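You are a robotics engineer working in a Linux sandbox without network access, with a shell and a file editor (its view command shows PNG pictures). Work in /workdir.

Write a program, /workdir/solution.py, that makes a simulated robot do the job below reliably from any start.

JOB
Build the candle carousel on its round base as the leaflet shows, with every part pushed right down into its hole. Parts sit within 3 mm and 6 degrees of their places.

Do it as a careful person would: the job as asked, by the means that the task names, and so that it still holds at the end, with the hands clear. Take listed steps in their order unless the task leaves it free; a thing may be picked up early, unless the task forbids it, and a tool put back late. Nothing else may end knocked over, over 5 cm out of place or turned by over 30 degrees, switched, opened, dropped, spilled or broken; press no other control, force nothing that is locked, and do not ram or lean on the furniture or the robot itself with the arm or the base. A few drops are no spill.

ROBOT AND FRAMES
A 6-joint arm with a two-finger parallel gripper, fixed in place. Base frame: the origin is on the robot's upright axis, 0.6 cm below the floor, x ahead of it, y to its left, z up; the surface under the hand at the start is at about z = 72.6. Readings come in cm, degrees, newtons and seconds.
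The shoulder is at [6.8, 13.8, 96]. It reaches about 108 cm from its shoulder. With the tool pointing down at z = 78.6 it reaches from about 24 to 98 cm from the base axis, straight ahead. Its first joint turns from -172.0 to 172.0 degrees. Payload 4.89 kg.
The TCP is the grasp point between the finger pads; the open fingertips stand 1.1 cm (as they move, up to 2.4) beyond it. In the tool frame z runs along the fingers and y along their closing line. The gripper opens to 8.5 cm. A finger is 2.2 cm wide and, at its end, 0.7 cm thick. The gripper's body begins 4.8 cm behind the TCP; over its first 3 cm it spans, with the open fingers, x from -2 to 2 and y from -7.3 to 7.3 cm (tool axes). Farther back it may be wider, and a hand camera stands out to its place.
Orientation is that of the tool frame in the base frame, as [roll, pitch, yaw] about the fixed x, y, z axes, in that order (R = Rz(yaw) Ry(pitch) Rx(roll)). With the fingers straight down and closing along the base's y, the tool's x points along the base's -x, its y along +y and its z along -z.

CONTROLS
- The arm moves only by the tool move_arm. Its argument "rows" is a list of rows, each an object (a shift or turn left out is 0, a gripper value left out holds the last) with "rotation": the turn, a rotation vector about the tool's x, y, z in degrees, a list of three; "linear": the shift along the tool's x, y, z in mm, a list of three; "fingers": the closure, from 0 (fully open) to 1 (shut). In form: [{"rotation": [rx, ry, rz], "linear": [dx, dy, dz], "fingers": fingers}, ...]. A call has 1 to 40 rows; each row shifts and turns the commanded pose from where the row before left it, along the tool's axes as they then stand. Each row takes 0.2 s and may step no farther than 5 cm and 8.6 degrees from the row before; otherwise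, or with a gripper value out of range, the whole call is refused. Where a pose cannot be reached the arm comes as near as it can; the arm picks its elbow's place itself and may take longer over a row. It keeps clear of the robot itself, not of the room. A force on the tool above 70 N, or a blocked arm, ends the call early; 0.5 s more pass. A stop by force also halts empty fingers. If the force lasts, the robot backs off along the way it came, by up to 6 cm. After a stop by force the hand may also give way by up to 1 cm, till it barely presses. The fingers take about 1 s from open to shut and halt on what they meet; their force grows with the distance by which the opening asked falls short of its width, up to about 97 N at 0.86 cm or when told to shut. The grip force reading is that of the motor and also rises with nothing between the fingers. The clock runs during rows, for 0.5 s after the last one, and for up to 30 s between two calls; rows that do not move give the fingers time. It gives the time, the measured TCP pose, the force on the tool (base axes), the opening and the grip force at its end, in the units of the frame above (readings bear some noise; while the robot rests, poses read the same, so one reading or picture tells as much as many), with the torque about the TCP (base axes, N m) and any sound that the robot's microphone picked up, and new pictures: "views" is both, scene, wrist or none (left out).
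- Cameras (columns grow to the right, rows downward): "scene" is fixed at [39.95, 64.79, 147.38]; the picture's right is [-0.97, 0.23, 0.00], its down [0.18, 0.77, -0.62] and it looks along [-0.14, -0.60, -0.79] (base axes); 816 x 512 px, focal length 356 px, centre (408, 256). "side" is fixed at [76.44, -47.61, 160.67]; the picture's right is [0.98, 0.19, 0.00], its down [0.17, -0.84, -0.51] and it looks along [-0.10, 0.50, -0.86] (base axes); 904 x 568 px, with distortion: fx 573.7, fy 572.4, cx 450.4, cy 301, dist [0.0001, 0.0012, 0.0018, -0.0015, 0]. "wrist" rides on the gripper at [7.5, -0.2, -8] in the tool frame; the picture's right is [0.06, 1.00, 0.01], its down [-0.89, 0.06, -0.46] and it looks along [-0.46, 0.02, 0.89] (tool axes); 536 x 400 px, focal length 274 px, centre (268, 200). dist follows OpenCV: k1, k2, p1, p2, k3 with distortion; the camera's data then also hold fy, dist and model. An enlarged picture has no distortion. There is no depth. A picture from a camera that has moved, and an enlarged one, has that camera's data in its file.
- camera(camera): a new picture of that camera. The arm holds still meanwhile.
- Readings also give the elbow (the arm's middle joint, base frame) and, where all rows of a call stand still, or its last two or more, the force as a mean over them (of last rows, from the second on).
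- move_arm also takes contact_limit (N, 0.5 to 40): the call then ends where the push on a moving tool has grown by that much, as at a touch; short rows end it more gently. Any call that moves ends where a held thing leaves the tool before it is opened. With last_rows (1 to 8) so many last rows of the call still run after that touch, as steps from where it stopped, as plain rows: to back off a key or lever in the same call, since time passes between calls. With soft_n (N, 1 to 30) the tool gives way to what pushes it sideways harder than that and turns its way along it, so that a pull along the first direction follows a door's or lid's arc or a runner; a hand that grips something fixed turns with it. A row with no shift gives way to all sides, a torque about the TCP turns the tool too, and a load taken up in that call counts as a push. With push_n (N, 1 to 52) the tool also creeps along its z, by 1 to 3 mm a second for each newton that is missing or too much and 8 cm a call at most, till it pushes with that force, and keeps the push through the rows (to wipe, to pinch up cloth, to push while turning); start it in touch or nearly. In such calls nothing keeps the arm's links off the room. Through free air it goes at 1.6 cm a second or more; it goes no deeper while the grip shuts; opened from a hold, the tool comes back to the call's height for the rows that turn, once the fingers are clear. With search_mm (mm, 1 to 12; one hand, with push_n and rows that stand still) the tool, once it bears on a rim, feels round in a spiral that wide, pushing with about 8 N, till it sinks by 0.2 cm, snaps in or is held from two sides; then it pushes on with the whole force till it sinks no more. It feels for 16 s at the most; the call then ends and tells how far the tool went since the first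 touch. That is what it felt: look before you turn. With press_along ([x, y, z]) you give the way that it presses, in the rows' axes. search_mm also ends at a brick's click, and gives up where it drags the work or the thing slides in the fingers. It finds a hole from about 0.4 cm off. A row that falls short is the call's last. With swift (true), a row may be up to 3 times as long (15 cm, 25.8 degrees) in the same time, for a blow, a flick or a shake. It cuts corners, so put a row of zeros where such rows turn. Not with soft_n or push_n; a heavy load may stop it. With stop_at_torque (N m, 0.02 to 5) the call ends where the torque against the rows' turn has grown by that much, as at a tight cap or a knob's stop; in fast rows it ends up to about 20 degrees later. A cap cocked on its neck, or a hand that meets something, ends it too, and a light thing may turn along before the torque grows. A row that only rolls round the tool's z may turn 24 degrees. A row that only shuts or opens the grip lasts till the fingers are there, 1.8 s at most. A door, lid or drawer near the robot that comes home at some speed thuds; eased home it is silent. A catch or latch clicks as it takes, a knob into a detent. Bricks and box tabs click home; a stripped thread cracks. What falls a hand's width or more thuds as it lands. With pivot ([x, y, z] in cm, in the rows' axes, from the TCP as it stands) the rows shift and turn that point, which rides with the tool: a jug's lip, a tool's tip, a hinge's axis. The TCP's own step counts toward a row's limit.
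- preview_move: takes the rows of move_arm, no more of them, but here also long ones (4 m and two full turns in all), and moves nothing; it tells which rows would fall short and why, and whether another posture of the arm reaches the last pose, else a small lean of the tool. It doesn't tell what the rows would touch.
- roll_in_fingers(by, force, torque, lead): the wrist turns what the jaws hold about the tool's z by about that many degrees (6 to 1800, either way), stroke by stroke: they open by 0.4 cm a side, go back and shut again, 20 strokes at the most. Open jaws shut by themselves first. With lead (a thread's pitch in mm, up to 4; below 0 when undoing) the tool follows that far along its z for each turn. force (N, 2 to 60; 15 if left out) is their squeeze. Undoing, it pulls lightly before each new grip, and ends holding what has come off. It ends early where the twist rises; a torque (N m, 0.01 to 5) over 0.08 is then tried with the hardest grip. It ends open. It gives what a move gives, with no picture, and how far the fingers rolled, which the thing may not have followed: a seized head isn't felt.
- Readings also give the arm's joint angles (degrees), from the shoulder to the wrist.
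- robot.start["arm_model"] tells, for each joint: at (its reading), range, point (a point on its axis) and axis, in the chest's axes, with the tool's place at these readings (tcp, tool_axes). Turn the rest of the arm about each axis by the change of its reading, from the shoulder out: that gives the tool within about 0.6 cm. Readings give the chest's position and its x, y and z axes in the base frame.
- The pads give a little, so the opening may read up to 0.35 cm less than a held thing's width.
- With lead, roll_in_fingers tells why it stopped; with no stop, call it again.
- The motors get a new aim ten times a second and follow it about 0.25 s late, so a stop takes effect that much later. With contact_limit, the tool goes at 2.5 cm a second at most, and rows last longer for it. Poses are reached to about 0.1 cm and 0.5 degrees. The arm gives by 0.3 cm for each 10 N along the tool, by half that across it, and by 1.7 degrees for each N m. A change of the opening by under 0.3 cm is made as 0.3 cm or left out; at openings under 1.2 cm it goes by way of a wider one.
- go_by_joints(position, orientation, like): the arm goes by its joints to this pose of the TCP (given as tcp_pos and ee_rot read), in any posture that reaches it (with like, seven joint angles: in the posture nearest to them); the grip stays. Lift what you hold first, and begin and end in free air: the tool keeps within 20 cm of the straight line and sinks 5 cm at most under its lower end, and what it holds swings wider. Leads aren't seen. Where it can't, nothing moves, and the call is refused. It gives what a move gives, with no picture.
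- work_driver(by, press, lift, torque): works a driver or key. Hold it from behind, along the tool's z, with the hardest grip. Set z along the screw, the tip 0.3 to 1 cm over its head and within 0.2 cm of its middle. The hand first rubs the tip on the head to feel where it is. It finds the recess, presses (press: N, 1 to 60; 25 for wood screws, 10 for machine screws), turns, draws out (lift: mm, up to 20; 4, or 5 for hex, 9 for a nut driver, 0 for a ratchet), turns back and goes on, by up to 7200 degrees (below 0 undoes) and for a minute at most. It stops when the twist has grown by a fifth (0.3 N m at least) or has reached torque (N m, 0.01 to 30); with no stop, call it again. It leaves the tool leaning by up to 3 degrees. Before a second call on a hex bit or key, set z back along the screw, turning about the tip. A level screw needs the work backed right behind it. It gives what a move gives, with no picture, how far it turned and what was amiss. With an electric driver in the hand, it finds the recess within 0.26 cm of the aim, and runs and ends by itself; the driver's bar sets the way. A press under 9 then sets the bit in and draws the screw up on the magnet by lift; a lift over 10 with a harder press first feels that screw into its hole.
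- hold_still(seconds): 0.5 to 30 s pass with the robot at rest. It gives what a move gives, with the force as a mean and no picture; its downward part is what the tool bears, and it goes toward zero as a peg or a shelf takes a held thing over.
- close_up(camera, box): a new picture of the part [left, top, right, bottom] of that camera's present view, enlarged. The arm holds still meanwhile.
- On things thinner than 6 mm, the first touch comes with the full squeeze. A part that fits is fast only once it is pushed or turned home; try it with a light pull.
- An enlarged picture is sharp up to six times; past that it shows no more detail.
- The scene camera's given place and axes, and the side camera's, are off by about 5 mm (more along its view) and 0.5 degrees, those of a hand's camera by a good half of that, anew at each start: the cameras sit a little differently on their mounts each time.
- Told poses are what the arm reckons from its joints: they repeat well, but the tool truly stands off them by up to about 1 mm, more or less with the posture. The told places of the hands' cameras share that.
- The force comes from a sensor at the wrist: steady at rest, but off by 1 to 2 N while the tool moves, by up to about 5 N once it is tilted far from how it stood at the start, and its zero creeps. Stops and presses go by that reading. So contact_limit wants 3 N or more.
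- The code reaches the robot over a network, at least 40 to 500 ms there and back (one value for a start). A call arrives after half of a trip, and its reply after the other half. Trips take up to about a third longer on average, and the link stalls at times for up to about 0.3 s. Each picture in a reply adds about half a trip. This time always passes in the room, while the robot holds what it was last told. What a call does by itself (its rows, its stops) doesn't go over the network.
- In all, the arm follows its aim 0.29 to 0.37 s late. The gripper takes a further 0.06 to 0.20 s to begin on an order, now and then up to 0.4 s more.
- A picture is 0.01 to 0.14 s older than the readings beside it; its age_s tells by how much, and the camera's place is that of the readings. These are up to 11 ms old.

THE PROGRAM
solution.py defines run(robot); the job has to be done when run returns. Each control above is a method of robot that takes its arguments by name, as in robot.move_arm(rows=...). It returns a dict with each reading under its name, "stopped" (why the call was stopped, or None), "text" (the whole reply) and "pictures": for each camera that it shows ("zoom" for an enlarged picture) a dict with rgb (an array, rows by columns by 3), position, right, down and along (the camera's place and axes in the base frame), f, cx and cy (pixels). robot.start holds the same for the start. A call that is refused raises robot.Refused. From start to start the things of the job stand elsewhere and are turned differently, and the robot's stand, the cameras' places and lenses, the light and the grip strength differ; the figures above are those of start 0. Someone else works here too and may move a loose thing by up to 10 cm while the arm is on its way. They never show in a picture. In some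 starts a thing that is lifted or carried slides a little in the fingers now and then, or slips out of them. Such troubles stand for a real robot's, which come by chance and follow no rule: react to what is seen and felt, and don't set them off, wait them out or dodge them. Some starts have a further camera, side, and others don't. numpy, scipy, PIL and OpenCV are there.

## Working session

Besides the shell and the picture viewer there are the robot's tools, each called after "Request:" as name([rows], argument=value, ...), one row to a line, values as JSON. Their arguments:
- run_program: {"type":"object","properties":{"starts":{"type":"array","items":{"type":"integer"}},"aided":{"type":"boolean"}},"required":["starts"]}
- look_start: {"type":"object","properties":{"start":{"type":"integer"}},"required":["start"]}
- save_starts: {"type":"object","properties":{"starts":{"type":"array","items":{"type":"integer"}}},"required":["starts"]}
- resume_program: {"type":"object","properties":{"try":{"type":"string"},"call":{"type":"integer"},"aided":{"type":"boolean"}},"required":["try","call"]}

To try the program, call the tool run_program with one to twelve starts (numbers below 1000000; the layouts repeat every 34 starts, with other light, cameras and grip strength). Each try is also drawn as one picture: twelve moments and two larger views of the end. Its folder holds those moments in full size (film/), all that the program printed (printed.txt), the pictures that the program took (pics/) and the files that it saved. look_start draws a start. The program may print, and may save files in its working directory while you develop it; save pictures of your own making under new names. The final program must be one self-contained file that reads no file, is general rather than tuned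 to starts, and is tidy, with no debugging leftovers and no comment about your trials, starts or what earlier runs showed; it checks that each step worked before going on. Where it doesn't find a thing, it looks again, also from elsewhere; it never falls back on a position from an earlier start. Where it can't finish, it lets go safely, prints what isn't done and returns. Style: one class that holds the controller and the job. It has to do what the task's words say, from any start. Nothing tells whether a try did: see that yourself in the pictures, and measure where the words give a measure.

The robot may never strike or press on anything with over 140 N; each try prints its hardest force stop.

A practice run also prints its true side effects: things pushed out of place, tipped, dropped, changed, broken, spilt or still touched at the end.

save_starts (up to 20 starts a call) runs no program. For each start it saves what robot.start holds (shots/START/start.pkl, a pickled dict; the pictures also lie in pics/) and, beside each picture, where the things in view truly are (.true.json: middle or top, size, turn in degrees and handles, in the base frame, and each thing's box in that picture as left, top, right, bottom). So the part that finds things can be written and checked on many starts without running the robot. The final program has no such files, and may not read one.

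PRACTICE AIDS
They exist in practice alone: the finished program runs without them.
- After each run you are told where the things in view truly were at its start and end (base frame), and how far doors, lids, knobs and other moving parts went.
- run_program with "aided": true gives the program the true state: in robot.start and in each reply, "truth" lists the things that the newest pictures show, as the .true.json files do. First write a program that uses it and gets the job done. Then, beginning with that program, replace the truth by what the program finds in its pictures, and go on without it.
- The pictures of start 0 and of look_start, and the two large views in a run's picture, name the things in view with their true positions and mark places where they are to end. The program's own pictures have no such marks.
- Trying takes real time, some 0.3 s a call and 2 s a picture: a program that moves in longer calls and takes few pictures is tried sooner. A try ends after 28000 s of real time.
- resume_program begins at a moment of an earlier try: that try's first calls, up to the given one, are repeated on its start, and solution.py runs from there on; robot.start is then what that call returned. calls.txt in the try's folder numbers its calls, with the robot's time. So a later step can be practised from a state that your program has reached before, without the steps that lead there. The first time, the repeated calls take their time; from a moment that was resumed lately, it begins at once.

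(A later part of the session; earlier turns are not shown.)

```bash
cd /workdir && cat src/a_geometry.py src/b_things.py src/c_arm.py
```

```text
"""Builds the candle carousel: turntable, trees, pillars, cross, candles, hub and vanes, in the leaflet's order.

Every thing is a small solid model. Its pose comes from fitting the model's edges to hand-camera pictures, and
grips and ways are chosen by their clearance in the same models. Lengths are in cm, poses are 4 x 4 matrices.
"""
from functools import lru_cache
from itertools import product
from types import SimpleNamespace as Record

import cv2
import numpy as np
from scipy import ndimage
from scipy.spatial.transform import Rotation

X, Y, Z = np.eye(3)


# ---------------------------------------------------------------- poses

def unit(v):
    return v / np.maximum(np.linalg.norm(v, axis=-1, keepdims=True), 1e-12)


def pose(rotation=np.eye(3), place=(0, 0, 0)):
    rotation, place = np.asarray(rotation), np.asarray(place)
    out = np.zeros(np.broadcast_shapes(rotation.shape[:-2], place.shape[:-1]) + (4, 4))
    out[..., :3, :3], out[..., :3, 3], out[..., 3, 3] = rotation, place, 1
    return out


def shift(place):
    return pose(place=place)


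def spin(vector):
    """The rotation matrix of a rotation vector in radians."""
    vector = np.asarray(vector, float)
    return Rotation.from_rotvec(vector.reshape(-1, 3)).as_matrix().reshape(vector.shape[:-1] + (3, 3))


def turn(axis, degrees):
    return pose(spin(np.radians(degrees)[..., None] * axis))


def rotvec(matrix):
    return Rotation.from_matrix(matrix[..., :3, :3]).as_rotvec()


def inv(at):
    back = np.swapaxes(at[..., :3, :3], -1, -2)
    return pose(back, -(back @ at[..., :3, 3:])[..., 0])


def put(at, points):
    """Points of a thing's own frame, in the frame in which the thing stands at that pose (or those poses)."""
    points = np.asarray(points, float)
    if points.ndim == 1:
        return at[..., :3, :3] @ points + at[..., :3, 3]
    return points @ np.swapaxes(at[..., :3, :3], -1, -2) + at[..., None, :3, 3]


def about(point, motion):
    return shift(point) @ motion @ shift(-np.asarray(point))


def swing(a, b):
    """The least rotation that takes direction a to direction b."""
    a, b = unit(a), unit(b)
    axis = np.cross(a, b)
    return pose(spin(unit(axis) * np.arctan2(np.linalg.norm(axis, axis=-1), np.sum(a * b, -1))[..., None]))


def angle(a, b):
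    return np.degrees(np.arccos(np.clip(np.sum(unit(a) * unit(b), -1), -1, 1)))


def wrap(degrees):
    return (degrees + 180) % 360 - 180


def ring(radius, count, start=0.0, z=0.0):
    a = np.radians(start + np.arange(count) * 360 / count)
    return np.stack([radius * np.cos(a), radius * np.sin(a), np.full(count, z)], 1)


# ---------------------------------------------------------------- solids

EDGE_STEP = 0.12
FOLD, RIDGE, ROUND, RIM = range(4)


def edge_rows(start, end, first, second, sort, step=EDGE_STEP):
    """Samples along straight edges: point, direction, the normals of the two faces, sort of edge, length."""
    rows = []
    for a, b, n, m in zip(*np.broadcast_arrays(start, end, first, second)):
        length = np.linalg.norm(b - a)
        count = int(length / step + 0.937) or 1
        points = a + (b - a) * (np.arange(count)[:, None] + 0.5) / count
        rows.append(np.hstack([points, np.tile([*(b - a) / length, *n, *m, sort, length / count], (count, 1))]))
    return np.vstack(rows)


def outline_distance(outline, cell=0.025, border=1.0):
    """A function that gives the signed distance of points of a plane from a polygon."""
    low = outline.min(0) - border
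    size = np.ceil((outline.max(0) + border - low) / cell).astype(int)
    grid = np.stack(np.meshgrid(*map(np.arange, size), indexing="ij"), -1) * cell + low
    nearest, inside = np.full(size, np.inf), np.zeros(size, bool)
    for a, b in zip(outline, np.roll(outline, -1, 0)):
        along = np.clip((grid - a) @ (b - a) / max((b - a) @ (b - a), 1e-12), 0, 1)
        nearest = np.minimum(nearest, np.linalg.norm(grid - a - along[..., None] * (b - a), axis=-1))
        if a[1] != b[1]:
            crossing = a[0] + (grid[..., 1] - a[1]) * (b[0] - a[0]) / (b[1] - a[1])
            inside ^= ((a[1] > grid[..., 1]) != (b[1] > grid[..., 1])) & (grid[..., 0] < crossing)
    table = np.where(inside, -nearest, nearest)

    def distance(u, v):
        u, v = (u - low[0]) / cell, (v - low[1]) / cell
        i, j = np.clip(u, 0, size[0] - 1), np.clip(v, 0, size[1] - 1)
        return table[(i + 0.5).astype(int), (j + 0.5).astype(int)] + cell * np.hypot(u - i, v - j)
    return distance


def solid(colour, distance, edges, at):
    at = np.eye(4) if at is None else at
    back = inv(at)
    edges[:, :3] = put(at, edges[:, :3])
    edges[:, 3:12] = (edges[:, 3:12].reshape(-1, 3) @ at[:3, :3].T).reshape(-1, 9)
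    return Record(colour=colour, distance=lambda p: distance(put(back, p)), edges=edges,
                  skin=spread_out(edges[:, :3], 200), low=edges[:, :3].min(0), high=edges[:, :3].max(0))


def turned(colour, profile, at=None):
    """A body of revolution; the profile lists (radius, height) from the foot to the top."""
    profile = np.array(profile, float)
    whole = np.vstack([[0, profile[0, 1]], profile, [0, profile[-1, 1]]])
    normals = unit(np.diff(whole, axis=0)[:, ::-1] * [1, -1])
    count = int(np.clip(profile[:, 0].max() * 20, 40, 120)) // 4 * 4
    spokes, between = ring(1, count), ring(1, count, 180 / count)
    circles = [r * spokes + z * Z for r, z in profile]
    edges = []
    for i, circle in enumerate(circles):
        below, above = normals[i], normals[i + 1]
        convex, sharp = below[0] * above[1] > below[1] * above[0], below @ above < 0.82
        if convex or sharp:
            edges.append(edge_rows(circle, np.roll(circle, -1, 0), below[0] * between + below[1] * Z,
                                   above[0] * between + above[1] * Z,
                                   FOLD if not convex else RIDGE if sharp else ROUND, 1.0))
        if i + 1 < len(circles) and abs(above[0]) > 0.05:
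            faces = above[0] * between + above[1] * Z
            edges.append(edge_rows(circle, circles[i + 1], faces, np.roll(faces, 1, 0), ROUND))
    flat = lru_cache(None)(lambda: outline_distance(np.vstack([profile, profile[::-1] * [-1, 1]])))
    return solid(colour, lambda p: flat()(np.hypot(p[:, 0], p[:, 1]), p[:, 2]), np.vstack(edges), at)


def slab(colour, outline, bottom, top, at=None, flat=None, step=EDGE_STEP):
    """A convex outline, anticlockwise, drawn out between two heights."""
    outline = np.array(outline, float)
    lower, upper = (np.c_[outline, np.full(len(outline), z)] for z in (bottom, top))
    sides = unit(np.cross(np.roll(lower, -1, 0) - lower, Z))
    edges = [edge_rows(lower, np.roll(lower, -1, 0), -Z, sides, RIDGE, step),
             edge_rows(upper, np.roll(upper, -1, 0), Z, sides, RIDGE, step),
             edge_rows(lower, upper, sides, np.roll(sides, 1, 0), RIDGE if len(outline) == 4 else ROUND, step)]
    table = lru_cache(None)(lambda: flat or outline_distance(outline))

    def distance(p):
        return corner_distance(table()(p[:, 0], p[:, 1]), np.maximum(bottom - p[:, 2], p[:, 2] - top))
    return solid(colour, distance, np.vstack(edges), at)


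def corner_distance(a, b):
    return np.hypot(np.maximum(a, 0), np.maximum(b, 0)) + np.minimum(np.maximum(a, b), 0)


def box(colour, x0, x1, y0, y1, z0, z1, at=None):
    return slab(colour, [(x0, y0), (x1, y0), (x1, y1), (x0, y1)], z0, z1, at,
                lambda x, y: corner_distance(np.maximum(x0 - x, x - x1), np.maximum(y0 - y, y - y1)),
                max(EDGE_STEP, max(x1 - x0, y1 - y0, z1 - z0) / 50))


def rounded(corners):
    """An outline from corners (x, y, radius)."""
    corners, points = np.array(corners, float), []
    for before, (*corner, radius), after in zip(np.roll(corners, 1, 0), corners, np.roll(corners, -1, 0)):
        a, b = unit(before[:2] - corner), unit(after[:2] - corner)
        half = np.arccos(a @ b) / 2
        centre = corner + unit(a + b) * radius / np.sin(half)
        first, last = (corner + side * radius / np.tan(half) - centre for side in (a, b))
        points += [centre + radius * unit(first + (last - first) * t) for t in np.linspace(0, 1, 7 if radius else 1)]
    return points


def rim(outline, facing=Z):
    """The edge of a hole in a face."""
    following = np.roll(outline, -1, 0)
    walls = unit(np.cross(Z, following - outline))
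    return edge_rows(outline, following, facing, walls, RIM)


def shape(solids, holes=()):
    """Solids and the rims of holes, joined into one."""
    edges = np.vstack([np.c_[s.edges, np.full(len(s.edges), COLOURS.index(s.colour))] for s in solids]
                      + [np.c_[hole, np.zeros(len(hole))] for hole in holes])
    points = edges[:, :3]
    middle = (points.min(0) + points.max(0)) / 2
    return Record(solids=solids, scale=1.0, middle=middle, radius=np.linalg.norm(points - middle, axis=1).max() + 0.2,
                  skin=spread_out(points, 160), points=points, along=edges[:, 3:6], first=edges[:, 6:9],
                  second=edges[:, 9:12], sort=edges[:, 12].astype(int), length=edges[:, 13],
                  colour=edges[:, 14].astype(int))


def spread_out(points, count):
    """So many of the points, each as far as can be from those before it."""
    gaps, chosen = np.linalg.norm(points - points.mean(0), axis=1) + 1e3, []
    for _ in range(count):
        chosen.append(points[gaps.argmax()])
        gaps = np.minimum(gaps, np.linalg.norm(points - chosen[-1], axis=1))
    return np.array(chosen)


def distance_to(things, points, limit):
    """Signed distances of points from the nearest of the things; exact up to the limit."""
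    flat = points.reshape(-1, 3)
    limit = np.broadcast_to(limit, points.shape[:-1]).ravel()
    nearest = limit.astype(float)
    if not len(flat):
        return nearest.reshape(points.shape[:-1])
    low, high, most = flat.min(0), flat.max(0), limit.max()
    squares = np.einsum("ij,ij->i", flat, flat)
    for thing in things:
        form = thing.shape
        middle = put(thing.pose, form.middle)
        if np.linalg.norm(middle - np.clip(middle, low, high)) > form.radius + most:
            continue
        near = np.flatnonzero(squares - flat @ (2 * middle) + middle @ middle < (form.radius + limit) ** 2)
        own = (flat[near] - thing.pose[:3, 3]) @ thing.pose[:3, :3] / form.scale
        (x, y, z), margin = own.T.copy(), limit[near] / form.scale
        for s in form.solids:
            outside = np.maximum(s.low[2] - z, z - s.high[2])
            for column, axis in ((x, 0), (y, 1)):
                outside = np.maximum(outside, np.maximum(s.low[axis] - column, column - s.high[axis]))
            close = np.flatnonzero(outside < margin)
            if len(close):
                nearest[near[close]] = np.minimum(nearest[near[close]], s.distance(own[close]) * form.scale)
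    return nearest.reshape(points.shape[:-1])


def in_sight(things, points, eye):
    """Which of the points can be seen from the eye, past the things."""
    if not len(points):
        return np.zeros(0, bool)
    way, centre = unit(eye - points), points.mean(0)
    middles = np.array([put(thing.pose, thing.shape.middle) for thing in things]) - centre
    line = eye - centre
    beside = np.linalg.norm(middles - np.clip(middles @ line / (line @ line), 0, 1)[:, None] * line, axis=1)
    beside -= np.linalg.norm(points - centre, axis=1).max()
    things = [thing for thing, gap in zip(things, beside) if gap < thing.shape.radius]
    gone, seen = np.full(len(points), 0.15), np.ones(len(points), bool)
    going, length = np.arange(len(points)), np.linalg.norm(eye - points, axis=1)
    for step in range(22):
        free = distance_to(things, points[going] + way[going] * gone[going, None], 1.0 + step)
        seen[going[free < 0]] = False
        gone[going] += np.maximum(free, 0) + 0.12 + 0.03 * step
        going = going[(free >= 0) & (gone[going] < length[going] - 1)]
        if not len(going):
            break
    return seen


def resized(form, factor):
    lengths = ("scale", "middle", "radius", "skin", "points", "length")
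    return Record(**{**vars(form), **{name: getattr(form, name) * factor for name in lengths}})


def apart(form, a, b):
    """How far a thing's points move at the most between two poses."""
    return np.linalg.norm(put(a, form.skin[:24]) - put(b, form.skin[:24]), axis=-1).max(-1)


# ---------------------------------------------------------------- the things of the job, at their nominal size

COLOURS = ("dark", "blue", "wood", "brown", "red", "green", "white", "brass", "steel", "pale")
ORDER = {"turntable": 1, "tree": 3, "pillar": 4, "cross": 1, "candle": 4, "hub": 1, "vane": 6}
TABLE, BASE_TOP, BOSS_TOP, CUP_TOP, DISC_TOP, SHAFT_TOP, HUB_TOP = -0.87, 1.6, 2.25, 3.33, 2.08, 20.0, 2.65
PILLAR_HOLES, CUPS, TREE_HOLES = ring(6.8, 4, 45, BASE_TOP), ring(9, 4, 0, CUP_TOP), ring(3.2, 3, 0, DISC_TOP)
RACK_HOLES = np.array(list(product((5.22, 11.5), (-26.15, -31.7), [1.6])))
SLOTS = turn(Z, np.arange(6) * 60) @ shift([1.55, 0, HUB_TOP])
# For each part: what holds it and where, how deep it goes in, the depth that shows it has entered, and the push (N).
SEATS = {kind: Record(holder=holder, at=at, depth=depth, entered=entered, push=push) for
         kind, holder, at, depth, entered, push in [
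             ("turntable", "base", shift([(BOSS_TOP - 1.32) * Z]) @ turn(Z, 60), 1.32, 0.6, 12),
             ("tree", "turntable", shift(TREE_HOLES - 0.7 * Z), 0.7, 0.42, 8),
             ("pillar", "base", shift(PILLAR_HOLES - 1.3 * Z), 1.3, 0.6, 16),
             ("cross", "base", shift([14.57 * Z]) @ turn(Z, 45), 6.36, 0.22, 24),
             ("candle", "base", shift(CUPS - 1.56 * Z), 1.56, 0.6, 16),
             ("hub", "turntable", shift([18.23 * Z]) @ turn(Z, 30), 1.77, 0.7, 14),
             ("vane", "hub", SLOTS, 1.3, 0.7, 7)]}
BLADE, LEAFLET_LEAN = shift(0.6 * Z) @ turn(X, 30), turn(Y, 28)
TABLE_TOP = np.array(list(product(np.linspace(-23, 42, 20), np.linspace(-37, 64, 28), [TABLE])))


@lru_cache(None)
def model(kind):
    if kind in ("kit", "tray", "base"):
        tray = [box("blue", -21, 17, -36.45, 36.45, TABLE, 0),
                box("red", -21, 17, 34.75, 35.9, 0, 1.58), box("red", -21, 17, -35.9, -34.75, 0, 1.58),
                box("wood", -18.1, -15.35, -6.25, 9.25, 0, 1.0), box("wood", -17.2, -8.2, 14.7, 17.7, 0, 1.4),
                box("wood", 4.3, 13.3, 14.7, 17.7, 0, 1.4), box("wood", -18.4, 14.5, 21.57, 23.95, 0, 2.2),
                box("wood", 3.4, 13.27, -33.45, -24.4, 0, 1.6), box("wood", 8.3, 12.7, -19.55, -15.2, 0, 1.6)]
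        cup = [(1.1, BASE_TOP), (1.7, 1.83), (1.04, 1.86), (1.04, 3.0), (1.12, CUP_TOP)]
        base = [turned("brown", [(10.8, 0), (10.96, 0.15), (10.96, 1.45), (10.9, BASE_TOP)]),
                turned("brass", [(1.58, BASE_TOP), (1.5, BOSS_TOP)]),
                *(turned("brass", cup, shift(place)) for place in ring(9, 4))]
        holes = [rim(ring(0.66, 32) + hole) for hole in PILLAR_HOLES] + [rim(ring(0.835, 32) + hole) for hole in CUPS]
        holes.append(rim(ring(0.455, 24, 0, BOSS_TOP)))
        return shape(tray) if kind == "tray" else shape(tray + base if kind == "kit" else base, holes)
    if kind == "unseen":
        return shape([box("dark", -25, 26, -40, 42, 0, 20.5)])
    if kind == "room":
        return shape([box("dark", -28, 60, -44, 90, -6, TABLE), box("dark", -30, 50, -90, -46, -6, 18),
                      box("dark", -30, 7, 49, 90, TABLE, 55), box("dark", -30, 50, 74, 90, TABLE, 55)])
    if kind == "leaflet":
        return shape([box("white", 0, 0.2, -21.1, 21.1, 0, 31.2, LEAFLET_LEAN)])
    if kind == "turntable":
        return shape([turned("red", [(0.5, 8.3), (0.8, 8.68), (0.8, 11.08), (0.5, 11.5)]),
                      turned("white", [(4.99, 1.32), (4.99, DISC_TOP)]),
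                      turned("steel", [(0.1, 0), (0.295, 0.4), (0.295, 19.6), (0.1, SHAFT_TOP)])],
                     [rim(ring(0.395, 24) + hole) for hole in TREE_HOLES])
    if kind == "tree":
        return shape([turned("green", [(1.3, 1.3), (1.3, 2.2), (0.82, 2.7), (1.0, 2.7), (1.0, 3.6), (0.55, 4.1),
                                       (0.7, 4.1), (0.7, 4.73), (0.05, 6.12)]),
                      turned("wood", [(0.2, 0), (0.35, 0.2), (0.35, 0.7)]), turned("brown", [(0.74, 0.7), (0.74, 1.3)])])
    if kind == "pillar":
        return shape([turned("wood", [(0.42, 0), (0.6, 0.3), (0.6, 1.3), (1.12, 1.3), (1.12, 2.1), (0.75, 2.8),
                                      (0.9, 3.4), (0.75, 4), (0.9, 4.7), (0.9, 11.25), (0.74, 12), (0.91, 12.6),
                                      (0.72, 13.2), (0.9, 13.6), (0.9, 14.3), (0.4, 14.3), (0.4, 15.5), (0.13, 16)])])
    if kind == "cross":
        bar = rounded([(-8, -1.09, 0.82), (8, -1.09, 0.82), (8, 1.09, 0.82), (-8, 1.09, 0.82)])
        return shape([slab("red", bar, 0.03, 0.97, turn(Z, yaw)) for yaw in (0, 90)],
                     [rim(ring(0.467, 24) + hole) for hole in ring(6.8, 4, 0, 0.97)] + [rim(ring(0.357, 24, 0, 0.97))])
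    if kind == "candle":
        return shape([turned("red", [(0.58, 0), (0.7, 0.15), (0.7, 7.22), (0.25, 8)]),
                      turned("white", [(0.06, 8), (0.06, 8.75)])])
    if kind == "hub":
        mouth = [(-0.418, -0.318, 0), (0.418, -0.318, 0), (0.418, 0.318, 0), (-0.418, 0.318, 0)]
        return shape([turned("brown", [(2.2, 0), (2.36, 0.15), (2.36, HUB_TOP)]),
                      turned("brass", [(0.41, HUB_TOP), (0.59, 3.1), (0.545, 3.42), (0.09, 4.2)])],
                     [rim(put(slot, mouth)) for slot in SLOTS])
    blade = rounded([(3.4, -1.1, 0), (9.8, -2.6, 1.2), (9.8, 2.6, 1.2), (3.4, 1.1, 0)])
    peg = [(-0.3, 0), (-0.3, -1.1), (-0.18, -1.3), (0.18, -1.3), (0.3, -1.1), (0.3, 0)]
    return shape([slab("wood", blade, -0.13, 0.13, BLADE), box("wood", -0.395, 4.2, -0.395, 0.395, 0.015, 1.185),
                  slab("wood", peg, -0.395, 0.395, pose(np.stack([Y, Z, X], 1)))])


def seats_of(kind, scale):
    return pose(SEATS[kind].at[:, :3, :3], SEATS[kind].at[:, :3, 3] * scale)


def at_rest(kind, holder, seat):
    """The pose of a part in its seat. A vane droops a little."""
    return holder.pose @ seat @ turn(Y, 4.0 * (kind == "vane"))


def thing_at(kind, at, scale=1.0):
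    return Record(kind=kind, shape=resized(model(kind), scale), pose=at, seat=None, proud=0.0, pushes=0)


# ---------------------------------------------------------------- the arm

FULL_GAP = 8.52
SHOULDER, UPPER_ARM, FOREARM, SIDESTEP, WRIST, HAND = np.array([6.0, 0.0, 96.0]), 42.5, 39.2, 13.4, 10.0, 24.2
JOINT_LOW, JOINT_HIGH = np.array([-110, -60, 14, -55, 25, -168]), np.array([110, 105, 150, 262, 155, 168])


def joints_for(tool):
    """The joint angles that put the tool at a pose, with the elbow up."""
    x, z = tool[..., :3, 0], tool[..., :3, 2]
    wrist = tool[..., :3, 3] - HAND * z - SHOULDER
    first = np.arctan2(wrist[..., 1], wrist[..., 0]) - np.arcsin(
        SIDESTEP / np.maximum(np.hypot(wrist[..., 0], wrist[..., 1]), SIDESTEP))
    ahead = np.stack([np.cos(first), np.sin(first), 0 * first], -1)
    left = np.cross(Z, ahead)
    link = unit(np.cross(z, left))
    knee = wrist - WRIST * link
    out, up = np.sum(knee * ahead, -1), knee[..., 2]
    third = np.arccos(np.clip((out ** 2 + up ** 2 - UPPER_ARM ** 2 - FOREARM ** 2) / (2 * UPPER_ARM * FOREARM), -1, 1))
    second = np.arctan2(out, up) - np.arctan2(FOREARM * np.sin(third), UPPER_ARM + FOREARM * np.cos(third))
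    fourth = second + third + np.pi / 2 - np.arctan2(np.sum(link * ahead, -1), link[..., 2])
    fourth = (fourth + 1.35) % (2 * np.pi) - 1.35
    fifth = np.arccos(np.clip(np.sum(z * left, -1), -1, 1))
    sixth = np.arctan2(np.sum(np.cross(x, link) * z, -1), -np.sum(link * x, -1))
    return np.degrees(np.stack([first, second, third, fourth, fifth, sixth], -1))


def joint_room(joints):
    """Degrees to the nearest joint limit."""
    return np.minimum(joints - JOINT_LOW, JOINT_HIGH - joints).min(-1)


def arm_at(joints):
    """The tool's pose at those joint angles, and points along the arm's links."""
    first, second, third, fourth, fifth, sixth = np.moveaxis(np.radians(joints), -1, 0)[..., None]
    ahead, left = np.cos(first) * X + np.sin(first) * Y, np.cos(first) * Y - np.sin(first) * X
    leaning = lambda by: np.sin(by) * ahead + np.cos(by) * Z
    elbow = SHOULDER + UPPER_ARM * leaning(second)
    knee = elbow + FOREARM * leaning(second + third)
    link = leaning(second + third + np.pi / 2 - fourth)
    wrist = knee + SIDESTEP * left + WRIST * link
    z = np.cos(fifth) * left + np.sin(fifth) * np.cross(left, link)
    x = -np.cos(sixth) * link - np.sin(sixth) * np.cross(z, link)
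    points = [elbow + (knee - elbow) * share for share in (0.2, 0.4, 0.6, 0.8, 1)]
    points += [knee + 7 * left, wrist - 12 * link, wrist - 6 * link, wrist - 2 * z, wrist + 4 * z]
    return pose(np.stack([x, np.cross(z, x), z], -1), wrist + HAND * z), np.stack(points, -2)


def fingertip(gap):
    """How far the fingertips stand beyond the TCP."""
    return np.sqrt(5.7 ** 2 - (gap / 2 - 0.55) ** 2) - 3.3


def closure(gap):
    return float(np.clip(1 - gap / FULL_GAP, 0, 1))


def ball_grid(xs, first, last, count, radius):
    """Balls (x, y, z, radius) at each x, along a line between two points (y, z)."""
    return [(x, y, z, radius) for x in xs for y, z in np.linspace(first, last, count)]


@lru_cache(None)
def finger_balls(gap):
    """Balls that fill the fingers at that opening, in the tool's frame."""
    half, tip = gap / 2, fingertip(gap)
    joint = (np.interp(gap, [0, 2.5, 8.5], [5.7, 6.1, 6.45]), np.interp(gap, [0, 2.5, 8.5], [-6.5, -7.2, -9]))
    balls = np.array(
        ball_grid(np.linspace(-0.8, 0.8, 4), (half + 0.33, tip - 0.3), (half + 0.33, tip - 3.5), 8, 0.33)
        + ball_grid(np.linspace(-0.98, 0.98, 5), (half + 0.12, tip - 0.12), (half + 0.53, tip - 0.12), 2, 0.12)
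        + ball_grid((-0.98, 0.98), (half + 0.12, tip - 0.55), (half + 0.12, tip - 3.7), 8, 0.12)
        + ball_grid((-0.3, 0.3), (half + 0.8, tip - 1.2), (half + 0.8, tip - 4.0), 4, 0.55)
        + ball_grid((-1.3, 0, 1.3), (half + 0.75, tip - 4.6), (1.3, -8), 5, 0.7)
        + ball_grid((-1.1, 0, 1.1), (half + 2.35, tip - 5.1), joint, 5, 0.8))
    return np.vstack([balls, balls * [1, -1, 1, 1]])


@lru_cache(None)
def hand_balls(gap):
    """Balls that fill the whole hand with its camera."""
    return np.vstack([finger_balls(gap), ball_grid((-0.6, 0.6), (-1.2, -6.6), (1.2, -6.6), 2, 1.8),
                      ball_grid((0,), (-4.2, -9), (4.2, -9), 5, 2.3), ball_grid((0,), (0, -12), (0, -18), 4, 4.3),
                      ball_grid((-3.9,), (-1.3, -9.5), (1.3, -9.5), 2, 1.9),
                      ball_grid((-3.9,), (-1.3, -11.5), (1.3, -11.5), 2, 1.9),
                      [(8.1, 0, -9.9, 2.2), (5.4, 0, -11.5, 2.0), (7.5, 0, -12.3, 1.8), (2.2, 0, -9.3, 1.8)]])


def clearance(things, tools, gap, load=None, limit=2.0):
    """How far the hand, the arm and the load's points (tool frame) stay from the things, at each tool pose.

    Whatever lies farther from the fingertips counts as somewhat larger than it is.
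    """
    balls = hand_balls(round(gap, 1))
    points, radii = balls[:, :3], balls[:, 3] + np.interp(balls[:, 2], [-12, -1.5], [0.6, 0])
    if load is not None:
        points, radii = np.vstack([points, load]), np.r_[radii, np.zeros(len(load))]
    links = arm_at(joints_for(tools))[1]
    points, radii = np.concatenate([put(tools, points), links], -2), np.r_[radii, np.full(links.shape[-2], 6.5)]
    return (distance_to(things, points, radii + limit) - radii).min(-1)


def joint_line(start, end, step, degrees):
    """Tool poses along a straight line between two sets of joint angles, no farther apart than that."""
    shares = np.linspace(0, 1, 41)
    poses = arm_at(start + (end - start) * shares[:, None])[0]
    hops = inv(poses[:-1]) @ poses[1:]
    run = np.r_[0, np.cumsum(np.maximum(np.linalg.norm(hops[:, :3, 3], axis=1) / step,
                                        np.degrees(np.linalg.norm(rotvec(hops), axis=1)) / degrees) + 1e-9)]
    shares = np.interp(np.linspace(0, run[-1], int(run[-1]) + 2)[1:], run, shares)
    return arm_at(start + (end - start) * shares[:, None])[0]


def straight_line(start, end, step, degrees=4.0):
    way, twist = end[:3, 3] - start[:3, 3], rotvec(inv(start) @ end)
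    count = int(max(np.linalg.norm(way) / step, np.degrees(np.linalg.norm(twist)) / degrees)) + 1
    shares = np.arange(1, count + 1)[:, None] / count
    return shift(way * shares) @ start @ pose(spin(twist * shares))


def routes(things, start, end, gap, load):
    """Clear ways between two tool poses as lists of joint angles, low and short ones first."""
    ends = np.stack([start, end])
    first, last = joints_for(ends)
    free = clearance(things, ends, gap, load)
    chance, lowest = np.random.default_rng(0), ends[:, 2, 3].min()

    def raised(tool, level, aside=0.0):
        moved = shift(max(level - tool[2, 3], 0) * Z + aside * chance.normal(size=3) * [1, 1, 0.3]) @ tool
        joints = joints_for(moved) + aside * chance.normal(size=6) * [0, 0, 0, 1, 1, 2]
        return np.clip(joints, JOINT_LOW + [0, 0, 10, 0, 0, 0], JOINT_HIGH)

    def clear(a, b, sag, overlap):
        poses = joint_line(a, b, 0.4, 1.4)
        gone = poses[:, None, :3, 3] - ends[:, :3, 3]
        checked = (np.arange(len(poses)) % 3 == 0) | (np.linalg.norm(gone, axis=2) < 4 - 2 * free).any(1)
        poses, gone = poses[checked], gone[checked]
        wanted = np.minimum((free + 0.12 * np.linalg.norm(gone, axis=2)).min(1), 1.8) - 0.3
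        wanted = np.maximum(wanted, -overlap - (np.linalg.norm(gone, axis=2).min(1) < 0.7))
        if sag:
            sunk = shift(-np.clip(np.linalg.norm(gone[..., :2], axis=2).min(1)[:, None] - 2, 0, sag) * Z) @ poses
            if np.any(distance_to(things, put(sunk, load), 2.0).min(1) < wanted):
                return False
        return np.all(clearance(things, poses, gap, load) >= wanted)

    plain = [[]] + [[raised(tool, lowest + rise) for tool in ends] for rise in range(4, 44, 4)]
    winding = [[raised(tool, lowest + rise, 7.0) for tool in ends] for rise in np.tile(np.linspace(5, 40, 30), 3)]
    # A load may slide or tip in the fingers, so it is carried higher than it needs to be where that can be done.
    sags = [0] if load is None else [4.0, 0]
    for sag, overlap, vias in [*product(sags, [0.15], plain), *product([0], [np.inf], plain + winding)]:
        stops = [first, *vias, last]
        if all(clear(a, b, sag, overlap) for a, b in zip(stops, stops[1:])):
            yield stops


def rows_along(start, poses):
    """The rows of move_arm that lead from a tool pose through those that follow."""
    hops = inv(np.concatenate([start[None], poses[:-1]])) @ poses
    return [{"linear": (10 * hop[:3, 3]).tolist(), "rotation": np.degrees(rotvec(hop)).tolist()} for hop in hops]
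```

```bash
cd /workdir && cat src/d_vision.py src/e_finding.py
```

```text
# ---------------------------------------------------------------- pictures

def view_of(picture, mount=np.eye(4), tool=None, gap=None):
    """A picture with its camera; the mount corrects the told place of the hand camera."""
    u, _, v = np.linalg.svd(np.stack([picture[axis] for axis in ("right", "down", "along")], 1))
    image = cv2.GaussianBlur(np.asarray(picture["rgb"], np.float32), (0, 0), 0.8)
    grain = np.median(np.linalg.norm(image[::4, 2:] - image[::4, :-2], axis=2))
    return Record(image=image, grain=grain, eye=pose(u @ v, picture["position"]) @ mount, f=picture["f"],
                  centre=np.array([picture["cx"], picture["cy"]]) - 0.5, size=np.array(image.shape[1::-1]),
                  tool=tool, gap=gap, colours=None)


def project(view, points):
    """Pixels and depths."""
    own = (points - view.eye[:3, 3]) @ view.eye[:3, :3]
    return own[..., :2] / np.maximum(own[..., 2:], 0.01) * view.f + view.centre, own[..., 2]


def framed(view, pixels, border=3):
    return np.all((pixels >= border) & (pixels < view.size - 1 - border), -1)


def pick(image, pixels):
    """The image's values at those pixels."""
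    flat = np.clip(pixels.reshape(-1, 2), -9, 9999).astype(np.float32)
    grid = np.resize(flat, (-(-len(flat) // 1024), 1024, 2))
    values = cv2.remap(image, grid, None, cv2.INTER_LINEAR, borderMode=cv2.BORDER_REPLICATE)
    return values.reshape(-1, *image.shape[2:])[:len(flat)].reshape(pixels.shape[:-1] + image.shape[2:])


def past_fingers(view, points):
    """Which of the points the hand leaves in view."""
    if view.tool is None:
        return np.ones(len(points), bool)
    balls = finger_balls(round(view.gap, 1))
    centres, ways = put(view.tool, balls[:, :3]) - view.eye[:3, 3], points - view.eye[:3, 3]
    along = unit(ways) @ centres.T
    missed = (centres ** 2).sum(1) - along ** 2 > balls[:, 3] ** 2
    return np.all(missed | (along > np.linalg.norm(ways, axis=1)[:, None]) | (along < 0), 1)


def visible_edges(view, thing, others, most=260):
    """The indices of a thing's edge samples that show in the view, and which of them lie on an outline."""
    form = thing.shape
    ways = unit(put(inv(thing.pose), view.eye[:3, 3]) - form.points)
    first, second = (np.einsum("ij,ij->i", ways, normals) for normals in (form.first, form.second))
    outline = (first * second < 0) & ((form.sort == RIDGE) | (form.sort == ROUND))
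    crease = (np.minimum(first, second) > 0.12) & (form.sort <= RIDGE)
    across = np.sqrt(np.maximum(1 - np.einsum("ij,ij->i", ways, form.along) ** 2, 0))
    chosen = np.flatnonzero((outline | crease | (form.sort == RIM) & (first > 0.12)) & (across > 0.2))
    chosen = chosen[framed(view, project(view, put(thing.pose, form.points[chosen]))[0])]
    if len(chosen):
        run = np.cumsum((form.length * across)[chosen])
        chosen = chosen[np.unique(np.searchsorted(run, np.arange(0, run[-1], max(run[-1] / most, 0.08))))]
        chosen = chosen[past_fingers(view, put(thing.pose, form.points[chosen]))]
        outward = unit(form.first[chosen] + form.second[chosen] * (form.sort[chosen, None] != RIM))
        chosen = chosen[in_sight([thing, *others], put(thing.pose, form.points[chosen] + 0.05 * outward),
                                 view.eye[:3, 3])]
    return chosen, outline[chosen]


def edge_matches(view, thing, chosen, outline, reach):
    """For each edge sample, the picture's edges across it: where they lie and how likely they are its own."""
    form = thing.shape
    pixels, depth = project(view, put(thing.pose, form.points[chosen]))
    along, outward = (project(view, put(thing.pose, form.points[chosen] + 0.01 * step[chosen]))[0] - pixels
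                      for step in (form.along, form.first + form.second))
    along = unit(along)
    normal = along[:, ::-1] * [1, -1]
    normal *= np.where(np.sum(normal * outward, 1) < 0, -1, 1)[:, None]
    zoom = view.f / np.median(depth)
    half = int(np.clip(reach * zoom, 3, 45)) + 2
    steps = np.arange(-half, half + 1.0)
    lines = pixels[:, None] + normal[:, None] * steps[:, None]
    strips = pick(view.image, lines + along[:, None] * np.array([-1.5, 0, 1.5])[:, None, None, None])
    profile = strips.mean(0)
    slope = np.linalg.norm(profile[:, 2:] - profile[:, :-2], axis=2)
    askew = np.linalg.norm(strips[2] - strips[0], axis=2)[:, 2:-2] / 1.5
    before, here, after = slope[:, :-2], slope[:, 1:-1], slope[:, 2:]
    faint = (2.5 * view.grain) ** 2 + (0.02 * profile[:, 2:-2].mean(2) + 0.3) ** 2
    weight = ((here >= before) & (here > after)) * here ** 2 / (here ** 2 + 2 * askew ** 2 + faint)
    offset = steps[2:-2] + np.clip(0.5 * (before - after) / np.minimum(before - 2 * here + after, -1e-9), -1, 1)
    if view.colours is not None:
        for colour in set(form.colour[chosen][outline]) & set(view.colours):
            rows = outline & (form.colour[chosen] == colour)
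            own = pick(view.colours[colour], lines[rows]) / 255
            weight[rows] *= 0.35 + 0.45 * own[:, :-4] + 0.2 * own[:, :-4] * (1 - own[:, 4:])
    return Record(view=view, points=form.points[chosen], normal=normal, zoom=zoom, weight=weight, outline=outline,
                  found=offset + np.sum(pixels * normal, 1)[:, None])


def fit(thing, views, others, reach=0.5, slack=(3, 3, 3, 40, 40, 40), axes=np.eye(3), centre=None, calibrate=False):
    """Moves a thing till its edges lie on those in the views, and gives its support there.

    The slack says how far it may be off, along and about the given axes (cm, degrees). With calibrate, its size and
    the camera's mount are fitted too, and the result tells their changes.
    """
    start, centre = thing.pose, put(thing.pose, thing.shape.middle) if centre is None else centre
    spread = np.r_[slack[:3], np.radians(slack[3:]), np.array([0.03, 0.4, 0.4, 0.4, 0.01, 0.01, 0.01]) * calibrate]
    state = np.zeros(13)
    moved = lambda: shift(axes @ state[:3]) @ about(centre, pose(spin(axes @ state[3:6]))) @ start
    mount = lambda: pose(spin(state[10:]), state[7:10])
    trial, sighted = Record(shape=thing.shape, pose=start), None
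    for reach in [*np.geomspace(reach, 0.1, max(int(np.log2(reach / 0.1) + 1.5), 1)), 0.1]:
        trial = Record(shape=resized(thing.shape, 1 + state[6]) if calibrate else thing.shape, pose=moved())
        looks = [Record(**{**vars(view), "eye": view.eye @ mount()}) for view in views]
        if sighted is None or apart(trial.shape, trial.pose, sighted) > 0.25:
            samples, sighted = [visible_edges(look, trial, others) for look in looks], trial.pose
        matches = [(view, edge_matches(look, trial, *sample, reach))
                   for view, look, sample in zip(views, looks, samples) if len(sample[0]) > 5]
        for blur in reach * np.array([0.5, 0.45, 0.4, 0.35, 0.3, 0.25]):
            normal, pull, supports = np.eye(13), -state / np.maximum(spread, 1e-9), []
            at, seat = moved(), mount()
            for view, m in matches:
                eye = view.eye @ seat
                points = put(at, m.points * (1 + state[6]) * thing.shape.scale / trial.shape.scale)
                own = (points - eye[:3, 3]) @ eye[:3, :3]
                flat = own[:, :2] / own[:, 2:]
                misses = m.found - np.sum((flat * view.f + view.centre) * m.normal, 1)[:, None]
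                width = max(blur * m.zoom, 0.8)
                votes = m.weight * np.exp(-0.5 * (misses / width) ** 2)
                total = votes.sum(1) + 1e-9
                trust = total / (total + 0.25) * np.where(m.outline, 1, 0.6) / (6 * width ** 2)
                seen = np.c_[m.normal, -np.sum(m.normal * flat, 1)] * view.f / own[:, 2:]
                world = seen @ eye[:3, :3].T
                slopes = np.c_[world @ axes, np.cross(points - centre - axes @ state[:3], world) @ axes,
                               np.sum(world * (points - at[:3, 3]), 1), -seen, np.cross(seen, own)] * spread
                normal += slopes.T @ (slopes * trust[:, None])
                pull += slopes.T @ (trust * (votes * misses).sum(1) / total)
                near = m.weight * np.exp(-0.5 * (misses / max(0.05 * m.zoom, 1.0)) ** 2)
                supports.append(np.c_[near.max(1), np.where(m.outline, 1, 0.4)])
            state += np.linalg.solve(normal, pull) * spread
    thing.pose = moved()
    supports = np.vstack(supports + [[0, 8]])
    return Record(support=np.average(supports[:, 0], weights=supports[:, 1]), samples=len(supports) - 1,
                  growth=1 + state[6], mount=mount())


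# ---------------------------------------------------------------- finding things

UPRIGHT, ANYHOW, ON_RACK = range(3)


def finger_mask(view):
    """Where the hand hides the view."""
    mask = np.zeros(view.size[::-1], np.uint8)
    if view.tool is not None:
        balls = finger_balls(round(view.gap, 1))
        pixels, depth = project(view, put(view.tool, balls[:, :3]))
        for pixel, radius in zip(pixels.astype(int), (1.5 * balls[:, 3] + 0.1) * view.f / depth):
            cv2.circle(mask, pixel.tolist(), int(radius), 1, -1)
        mask[max(int(project(view, put(view.tool, -3.5 * Z))[0][1]), 0):] = 1
    return mask


def match_tray(views, height):
    """The tray's rough pose from the pattern of its cool and warm colours, and how well that fits."""
    grid = np.stack(np.meshgrid(np.arange(-20, 151), np.arange(-100, 101), [height], indexing="ij"), -1)[:, :, 0]
    total, count = np.zeros((2, *grid.shape[:2]), np.float32)
    for view in views:
        pixels, depth = project(view, grid)
        smooth = np.log(cv2.GaussianBlur(view.image, (0, 0), 1.5) + 8)
        seen = (framed(view, pixels) & (depth > 5) & (pick(finger_mask(view), pixels) == 0)).astype(np.float32)
        cool = np.clip(pick(smooth[..., 2] - smooth[..., 0], pixels), -0.4, 0.4) * seen
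        cool -= cv2.GaussianBlur(cool, (0, 0), 4) / (cv2.GaussianBlur(seen, (0, 0), 4) + 1e-6)
        total += np.clip(cool, -0.2, 0.2) * seen
        count += seen
    plan = total / np.maximum(count, 1)
    cells = np.stack(np.meshgrid(np.arange(-46, 47), np.arange(-46, 47), [0.0], indexing="ij"), -1)[:, :, 0]
    fixtures, best = [thing_at("kit", np.eye(4), 0.96)], (-1, None)
    for yaw in range(0, 360, 3):
        own = put(turn(Z, -yaw), cells)
        outside = distance_to(fixtures, own - 0.4 * Z, 5.0)
        blue = (outside < 0) & (distance_to(fixtures, own + 0.5 * Z, 1.0) > 0)
        pattern = blue - cv2.GaussianBlur(blue.astype(np.float32), (0, 0), 4)
        pattern = (np.clip(pattern, -0.3, 0.3) * (outside < 4)).astype(np.float32)
        scores = cv2.matchTemplate(plan, pattern, cv2.TM_CCORR) / np.abs(pattern).sum() / 0.2
        i, j = np.unravel_index(scores.argmax(), scores.shape)
        if scores[i, j] > best[0]:
            best = scores[i, j], shift(grid[i + 46, j + 46]) @ turn(Z, yaw)
    return best


def palette_of(views, tray):
    """How the bare table, the racks and the base look in this light (logarithms of red, green and blue)."""
    line = np.linspace(-1, 1, 25)[:, None]
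    spots = {"table": np.vstack([line * 30 * Y + [19, 0, TABLE], line * 15 * X + [0, 40, TABLE]]),
             "wood": line * 15 * X + [-2, 22.75, 2.2], "brown": ring(5, 24, 0, BASE_TOP)}
    palette = {}
    for name, points in spots.items():
        pixels = [project(view, put(tray.pose, points * tray.shape.scale))[0] for view in views]
        palette[name] = np.median(np.log(np.vstack([pick(view.image, own)[framed(view, own)]
                                                    for view, own in zip(views, pixels)]) + 4), 0)
    return Record(**palette)


def colours_in(view, palette):
    """For each colour of the parts, how surely each pixel shows it (0 to 255)."""
    def over(value, level, soft):
        return np.clip(0.5 + (value - level) / (2 * soft), 0, 1)

    r, g, b = np.moveaxis(np.log(view.image + 4) - palette.table, 2, 0)
    wood, brown, light = palette.wood - palette.table, palette.brown - palette.table, (r + g + b) / 3
    red = over(r - g, 0.52, 0.12)
    warm = over(r - b + light / 4, (wood[0] - wood[2] + wood.mean() / 4) / 2, 0.08) * (1 - red)
    plain = over(r - b, -0.27, 0.06) * (1 - over(r - b, 0.17, 0.08))
    maps = {"red": red, "green": over(g - r, 0.2, 0.08) * over(g - b, -0.05, 0.08),
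            "wood": np.maximum(warm * over(light, brown.mean() - 0.1, 0.25), 0.85 * plain * over(light, 0.5, 0.12)),
            "brown": over(r - g, (brown[0] - brown[1]) * 0.45, 0.05) * (1 - red) * (1 - over(light, wood.mean() - 0.15, 0.2)),
            "white": plain * over(light, 0.35, 0.15), "pale": warm * over(light, brown.mean() + 0.3, 0.12)}
    return {COLOURS.index(name): (255 * value).astype(np.uint8) for name, value in maps.items()}


def covered(view, things):
    """Where the things' solids show in the view: a mask for each colour."""
    masks = {}
    for thing in things:
        for s in thing.shape.solids:
            if s.colour not in ("dark", "blue"):
                pixels, depth = project(view, put(thing.pose, s.skin * thing.shape.scale))
                if (depth > 3).sum() > 2:
                    hull = cv2.convexHull(pixels[depth > 3].round().astype(np.int32))
                    mask = masks.setdefault("print" if thing.kind == "leaflet" else s.colour, np.zeros(view.size[::-1], np.uint8))
                    cv2.fillConvexPoly(mask, hull, 1)
                    cv2.polylines(mask, [hull], True, 1, int(0.3 * view.f / max(np.median(depth), 10)) + 3)
    return masks


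def evidence_for(colours, views, known, tray):
    """A function that tells, from -1 to 1, whether points show a colour that the known things don't account for."""
    alike = {"wood": ("wood", "brass", "red", "white"), "brown": ("wood", "brown", "brass", "red"),
             "white": ("white", "wood"), "red": ("red", "brass"), "green": ("green",)}
    maps = []
    for view in views:
        masks, free = covered(view, known), 1 - finger_mask(view)
        pixels, depth = project(view, put(tray.pose, TABLE_TOP))
        table = cv2.fillConvexPoly(0 * free, cv2.convexHull(pixels[depth > 2].astype(np.int32)), 1) if any(depth > 2) else 0 * free
        own = {}
        for name in colours:
            value = view.colours[COLOURS.index(name)]
            if name == "wood":
                value = np.where(masks.get("brown", 0), view.colours[COLOURS.index("pale")], value)
            value = value / np.float32(127.5) - 1
            for other, mask in masks.items():
                value = np.where(mask, 0 if other in ("print", *alike[name]) else np.maximum(value, value / 2), value)
            own[name] = (value if name in ("red", "green") else np.where(table, value, np.minimum(value, 0))) * free
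        maps.append(own)

    def evidence(name, points):
        flat = points.reshape(-1, 3).astype(np.float32)
        total, count = np.zeros((2, len(flat)), np.float32)
        for view, own in zip(views, maps):
            x, y, z = view.eye[:3, :3].T.astype(np.float32) @ (flat - view.eye[:3, 3].astype(np.float32)).T
            z = np.maximum(z, 0.01) / float(view.f)
            u, v = x / z + float(view.centre[0] + 0.5), y / z + float(view.centre[1] + 0.5)
            inside = np.flatnonzero((u >= 0) & (u < view.size[0]) & (v >= 0) & (v < view.size[1]))
            value = own[name][v[inside].astype(int), u[inside].astype(int)]
            total[inside] += value
            count[inside] += np.maximum(np.abs(value), 0.25)
        return (total / (count + min(len(views) / 8, 1.0))).reshape(points.shape[:-1])
    return evidence


@lru_cache(None)
def probes(kind):
    """Points of a part with their colours and weights: a few deep inside, and pairs on both sides of its surface."""
    solids = model(kind).solids[:2 if kind in ("turntable", "cross", "vane") else 1]
    sizes = np.array([np.linalg.norm(s.high - s.low) for s in solids])
    core, shell = [], []
    for s, share in zip(solids, sizes / sizes.sum()):
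        points = s.skin[:round(50 * share)]
        edges = s.edges[np.linalg.norm(s.edges[:, :3] - points[:, None], axis=2).argmin(1)]
        inward = s.skin.mean(0) - points
        outward = unit(unit(edges[:, 6:9] + edges[:, 9:12]) - 0.5 * unit(inward))
        core.append((s.colour, (points + 0.3 * inward)[:round(10 * share)], share))
        shell += [(s.colour, points - 0.2 * outward, share), (s.colour, points + 0.6 * outward, -0.4 * share)]
    return core, shell


@lru_cache(None)
def turns_of(kind, stance):
    """The ways in which a part may be turned. Of one that lies across a rack, only an end may show."""
    upright = stance == UPRIGHT
    if stance == ON_RACK:
        yaw, along = np.array(list(product(range(0, 360, 5), (-6, -4.5, -3, 3, 4.5, 6)))).T
        return turn(Z, yaw) @ turn(Y, 90) @ shift(along[:, None] * Z)
    if kind == "vane":
        pitches, rolls = ([4], [0]) if upright else (range(-36, 37, 12), range(0, 360, 20))
        yaw, pitch, roll = np.array(list(product(range(0, 360, 10), pitches, rolls))).T
        return turn(Z, yaw) @ turn(Y, pitch) @ turn(X, roll)
    heights = np.linspace(1, -1, 400)[:1 if upright else 100 if kind == "cross" else 400]
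    leans = turn(Z, np.arange(len(heights)) * 137.5) @ turn(Y, np.degrees(np.arccos(heights)))
    return (leans[:, None] @ turn(Z, np.arange(0, 90 if kind == "cross" else 1, 9))).reshape(-1, 4, 4)


def colour_score(evidence, points, poses, scale):
    return sum(weight * evidence(name, put(poses, own * scale)).mean(-1) for name, own, weight in points)


def climb(score, poses, centre, reach, degrees, axes=np.eye(3), free=np.ones(6)):
    """Improves each pose by random steps that grow shorter."""
    chance = np.random.default_rng(0)
    for share in np.geomspace(1, 0.15, 9):
        steps = chance.normal(size=(len(poses), 24, 6)) * share * free * np.repeat([reach, np.radians(degrees)], 3)
        steps[:, 0] = 0
        trials = (shift(steps[..., :3] @ axes.T) @ about(put(poses, centre)[:, None], pose(spin(steps[..., 3:] @ axes.T)))
                  @ poses[:, None])
        scores = score(trials)
        poses = trials[np.arange(len(poses)), scores.argmax(1)]
    order = np.argsort(-scores.max(1))
    return poses[order], scores.max(1)[order]


def distinct(kind, poses, count, least):
    """The first so many poses that differ from those before them."""
    form = model(kind)
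    marks = put(poses, {"vane": form.skin[:6], "cross": [0 * Z, 8 * Z]}.get(kind, [0 * Z, 2 * form.middle[2] * Z]))
    left, chosen = np.arange(len(poses)), []
    while len(left) and len(chosen) < count:
        chosen.append(left[0])
        left = left[np.linalg.norm(marks[left] - marks[left[0]], axis=2).max(1) > least]
    return chosen


def match_holes(thing, views, others):
    """Turns the turntable or the hub about its axis till its holes lie on the dark spots in the views."""
    holes = {"turntable": TREE_HOLES, "hub": SLOTS[:, :3, 3]}.get(thing.kind)
    if holes is None:
        return
    poses = thing.pose @ turn(Z, np.arange(-180, 180, 6) / len(holes))
    spots = put(poses, (holes[:, None] + ring(0.25, 4, 45)).reshape(-1, 3) * thing.shape.scale).reshape(-1, 3)
    dark = np.zeros(len(spots))
    for view in views:
        pixels = project(view, spots)[0]
        seen = framed(view, pixels) & past_fingers(view, spots)
        seen &= in_sight([thing, *others], spots + 0.1 * thing.pose[:3, 2], view.eye[:3, 3])
        if seen.mean() > 0.15:
            light = np.log(pick(view.image, pixels[seen]).mean(1) + 4)
            dark[seen] += np.clip(np.percentile(light, 70) - light, 0, 0.7)
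    thing.pose = poses[ndimage.gaussian_filter1d(dark.reshape(len(poses), -1).sum(1), 1.5, mode="wrap").argmax()]


def showing(views, thing):
    return [view for view in views if framed(view, project(view, put(thing.pose, thing.shape.skin[:20]))[0]).mean() > 0.3]


def in_colour(part, view):
    """The share of a part's surface that shows its own colour in the view."""
    values = [0.5]
    for name, own, weight in probes(part.kind)[1]:
        if weight > 0:
            points = put(part.pose, own * part.shape.scale)
            pixels = project(view, points)[0]
            values += list(pick(view.colours[COLOURS.index(name)], pixels)[framed(view, pixels) & past_fingers(view, points)] / 255)
    return np.mean(values)


def overlaps(part, things):
    core = put(part.pose, probes(part.kind)[0][0][1] * part.shape.scale)
    return bool(np.mean(distance_to(things, core, 1.0) < -0.03) > 0.45)


def find_parts(kind, count, stance, views, known, spots):
    """Up to so many parts of a kind about those spots, besides the known things, of which the tray is the first."""
    (core, shell), turns, tray, found = probes(kind), turns_of(kind, stance), known[0], []
    scale, upright, floor = tray.shape.scale, stance == UPRIGHT, 1.4 * (stance == ON_RACK)
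    free = np.array([1, 1, 1, stance == ANYHOW, stance == ANYHOW, 1])
    anchor, evidence, misses = model(kind).solids[0].skin.mean(0) * scale, None, 0

    def score(poses):
        foot = put(inv(tray.pose) @ poses, model(kind).skin[:16] * scale)[..., 2].min(-1) - floor
        return colour_score(evidence, shell, poses, scale) - np.interp(foot, [-4, TABLE, 0.2, 2, 9], [1, 0.06, 0, 0.1, 0.3])

    while len(found) < count and misses < (2 if upright else 8):
        if evidence is None:
            evidence = evidence_for({name for name, *_ in core}, views, known + found, tray)
            values = evidence(core[0][0], spots)
            spots, values = spots[values > 0.1], values[values > 0.1]
        if len(spots) < 3:
            break
        seeds = np.argsort(-values)[:6000]
        if len(seeds) * len(turns) > 200000:
            crowd = (np.linalg.norm(spots[seeds[:1500], None] - spots[seeds[:1500]], axis=2) < 1.6) @ values[seeds[:1500]] ** 3
            away = np.linalg.norm(spots - spots[seeds[crowd.argmax()]], axis=1) * (not upright)
            seeds = np.argsort(away / model(kind).radius - values)[:200000 // len(turns)]
        poses = (shift(spots[seeds])[:, None] @ (turns @ shift(-anchor))).reshape(-1, 4, 4)
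        poses = poses[np.argsort(-colour_score(evidence, core, poses, scale))[:3000]]
        poses = poses[np.argsort(-score(poses))]
        poses, scores = climb(score, poses[distinct(kind, poses, 20, 1.0 + upright)], anchor, 0.35, 7, free=free)
        trials = []
        for index in distinct(kind, poses, 6, 0.7):
            if scores[index] > max(scores[0] - 0.2, 0.05):
                trials += [thing_at(kind, poses[index] @ flip, scale) for flip in twins(kind, scale)[:2 - upright]]
        for trial in trials:
            trial.support = fit(trial, showing(views, trial)[-10:], known + found, 0.7).support
            trial.merit = (trial.support + 0.4 * score(trial.pose) - 0.02 * (trial.pose[2, 2] < -0.9)
                           - overlaps(trial, known + found))
        part = max(trials, key=lambda trial: trial.merit, default=None)
        DBG and print(kind, upright, scores[0].round(2), put(inv(tray.pose) @ poses[0], anchor).round(1), np.round([t.support for t in trials], 2), part and np.round([score(part.pose), angle(part.pose[:3, 2], Z)], 2))
        if part and part.support > 0.35 and part.merit > 0.44 and (not upright or angle(part.pose[:3, 2], Z) < 6):
            found, evidence = found + [part], None
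        else:
            others = np.linalg.norm(spots - put(poses[0], anchor), axis=1) > 3.5
            spots, values, misses = spots[others], values[others], misses + 1
    return found


def twins(kind, scale):
    """Turns after which a part looks nearly as before."""
    flips = {"vane": about(0.6 * scale * Z, turn(X, 180)), "pillar": about(8 * scale * Z, turn(X, 180)),
             "candle": about(3.85 * scale * Z, turn(X, 180)), "hub": about(1.32 * scale * Z, turn(X, 180))}
    return [np.eye(4), flips[kind]] if kind in flips else [np.eye(4)]


def find_leaflet(views, tray):
    """The leaflet, from where its lower and side edges stand out against the dark table."""
    x, y, yaw = np.array(list(product(np.arange(16, 32, 0.8), range(-16, 17), np.arange(-14, 15, 2.0)))).T
    poses = tray.pose @ shift(np.c_[x, y, 0 * x + TABLE]) @ turn(Z, yaw)
    border = [(0, y, 0) for y in np.linspace(-19, 19, 9)] + [(0, y, z) for y in (-21, 21) for z in (2, 5, 8)]
    inward = np.array([Z] * 9 + [Y] * 3 + [-Y] * 3) * 0.9
    evidence = evidence_for({"white"}, views, [tray], tray)
    inner, outer = (evidence("white", put(poses @ LEAFLET_LEAN, border + step)) for step in (inward, -inward))
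    leaflet = thing_at("leaflet", poses[(inner - outer).mean(1).argmax()])
    blank = [Record(**{**vars(view), "image": cv2.morphologyEx(view.image, cv2.MORPH_CLOSE, np.ones((11, 11))),
                       "grain": 4.0}) for view in views]
    fit(leaflet, blank, [], 1.5, (2, 2, 0, 0, 0, 4))
    return leaflet
```

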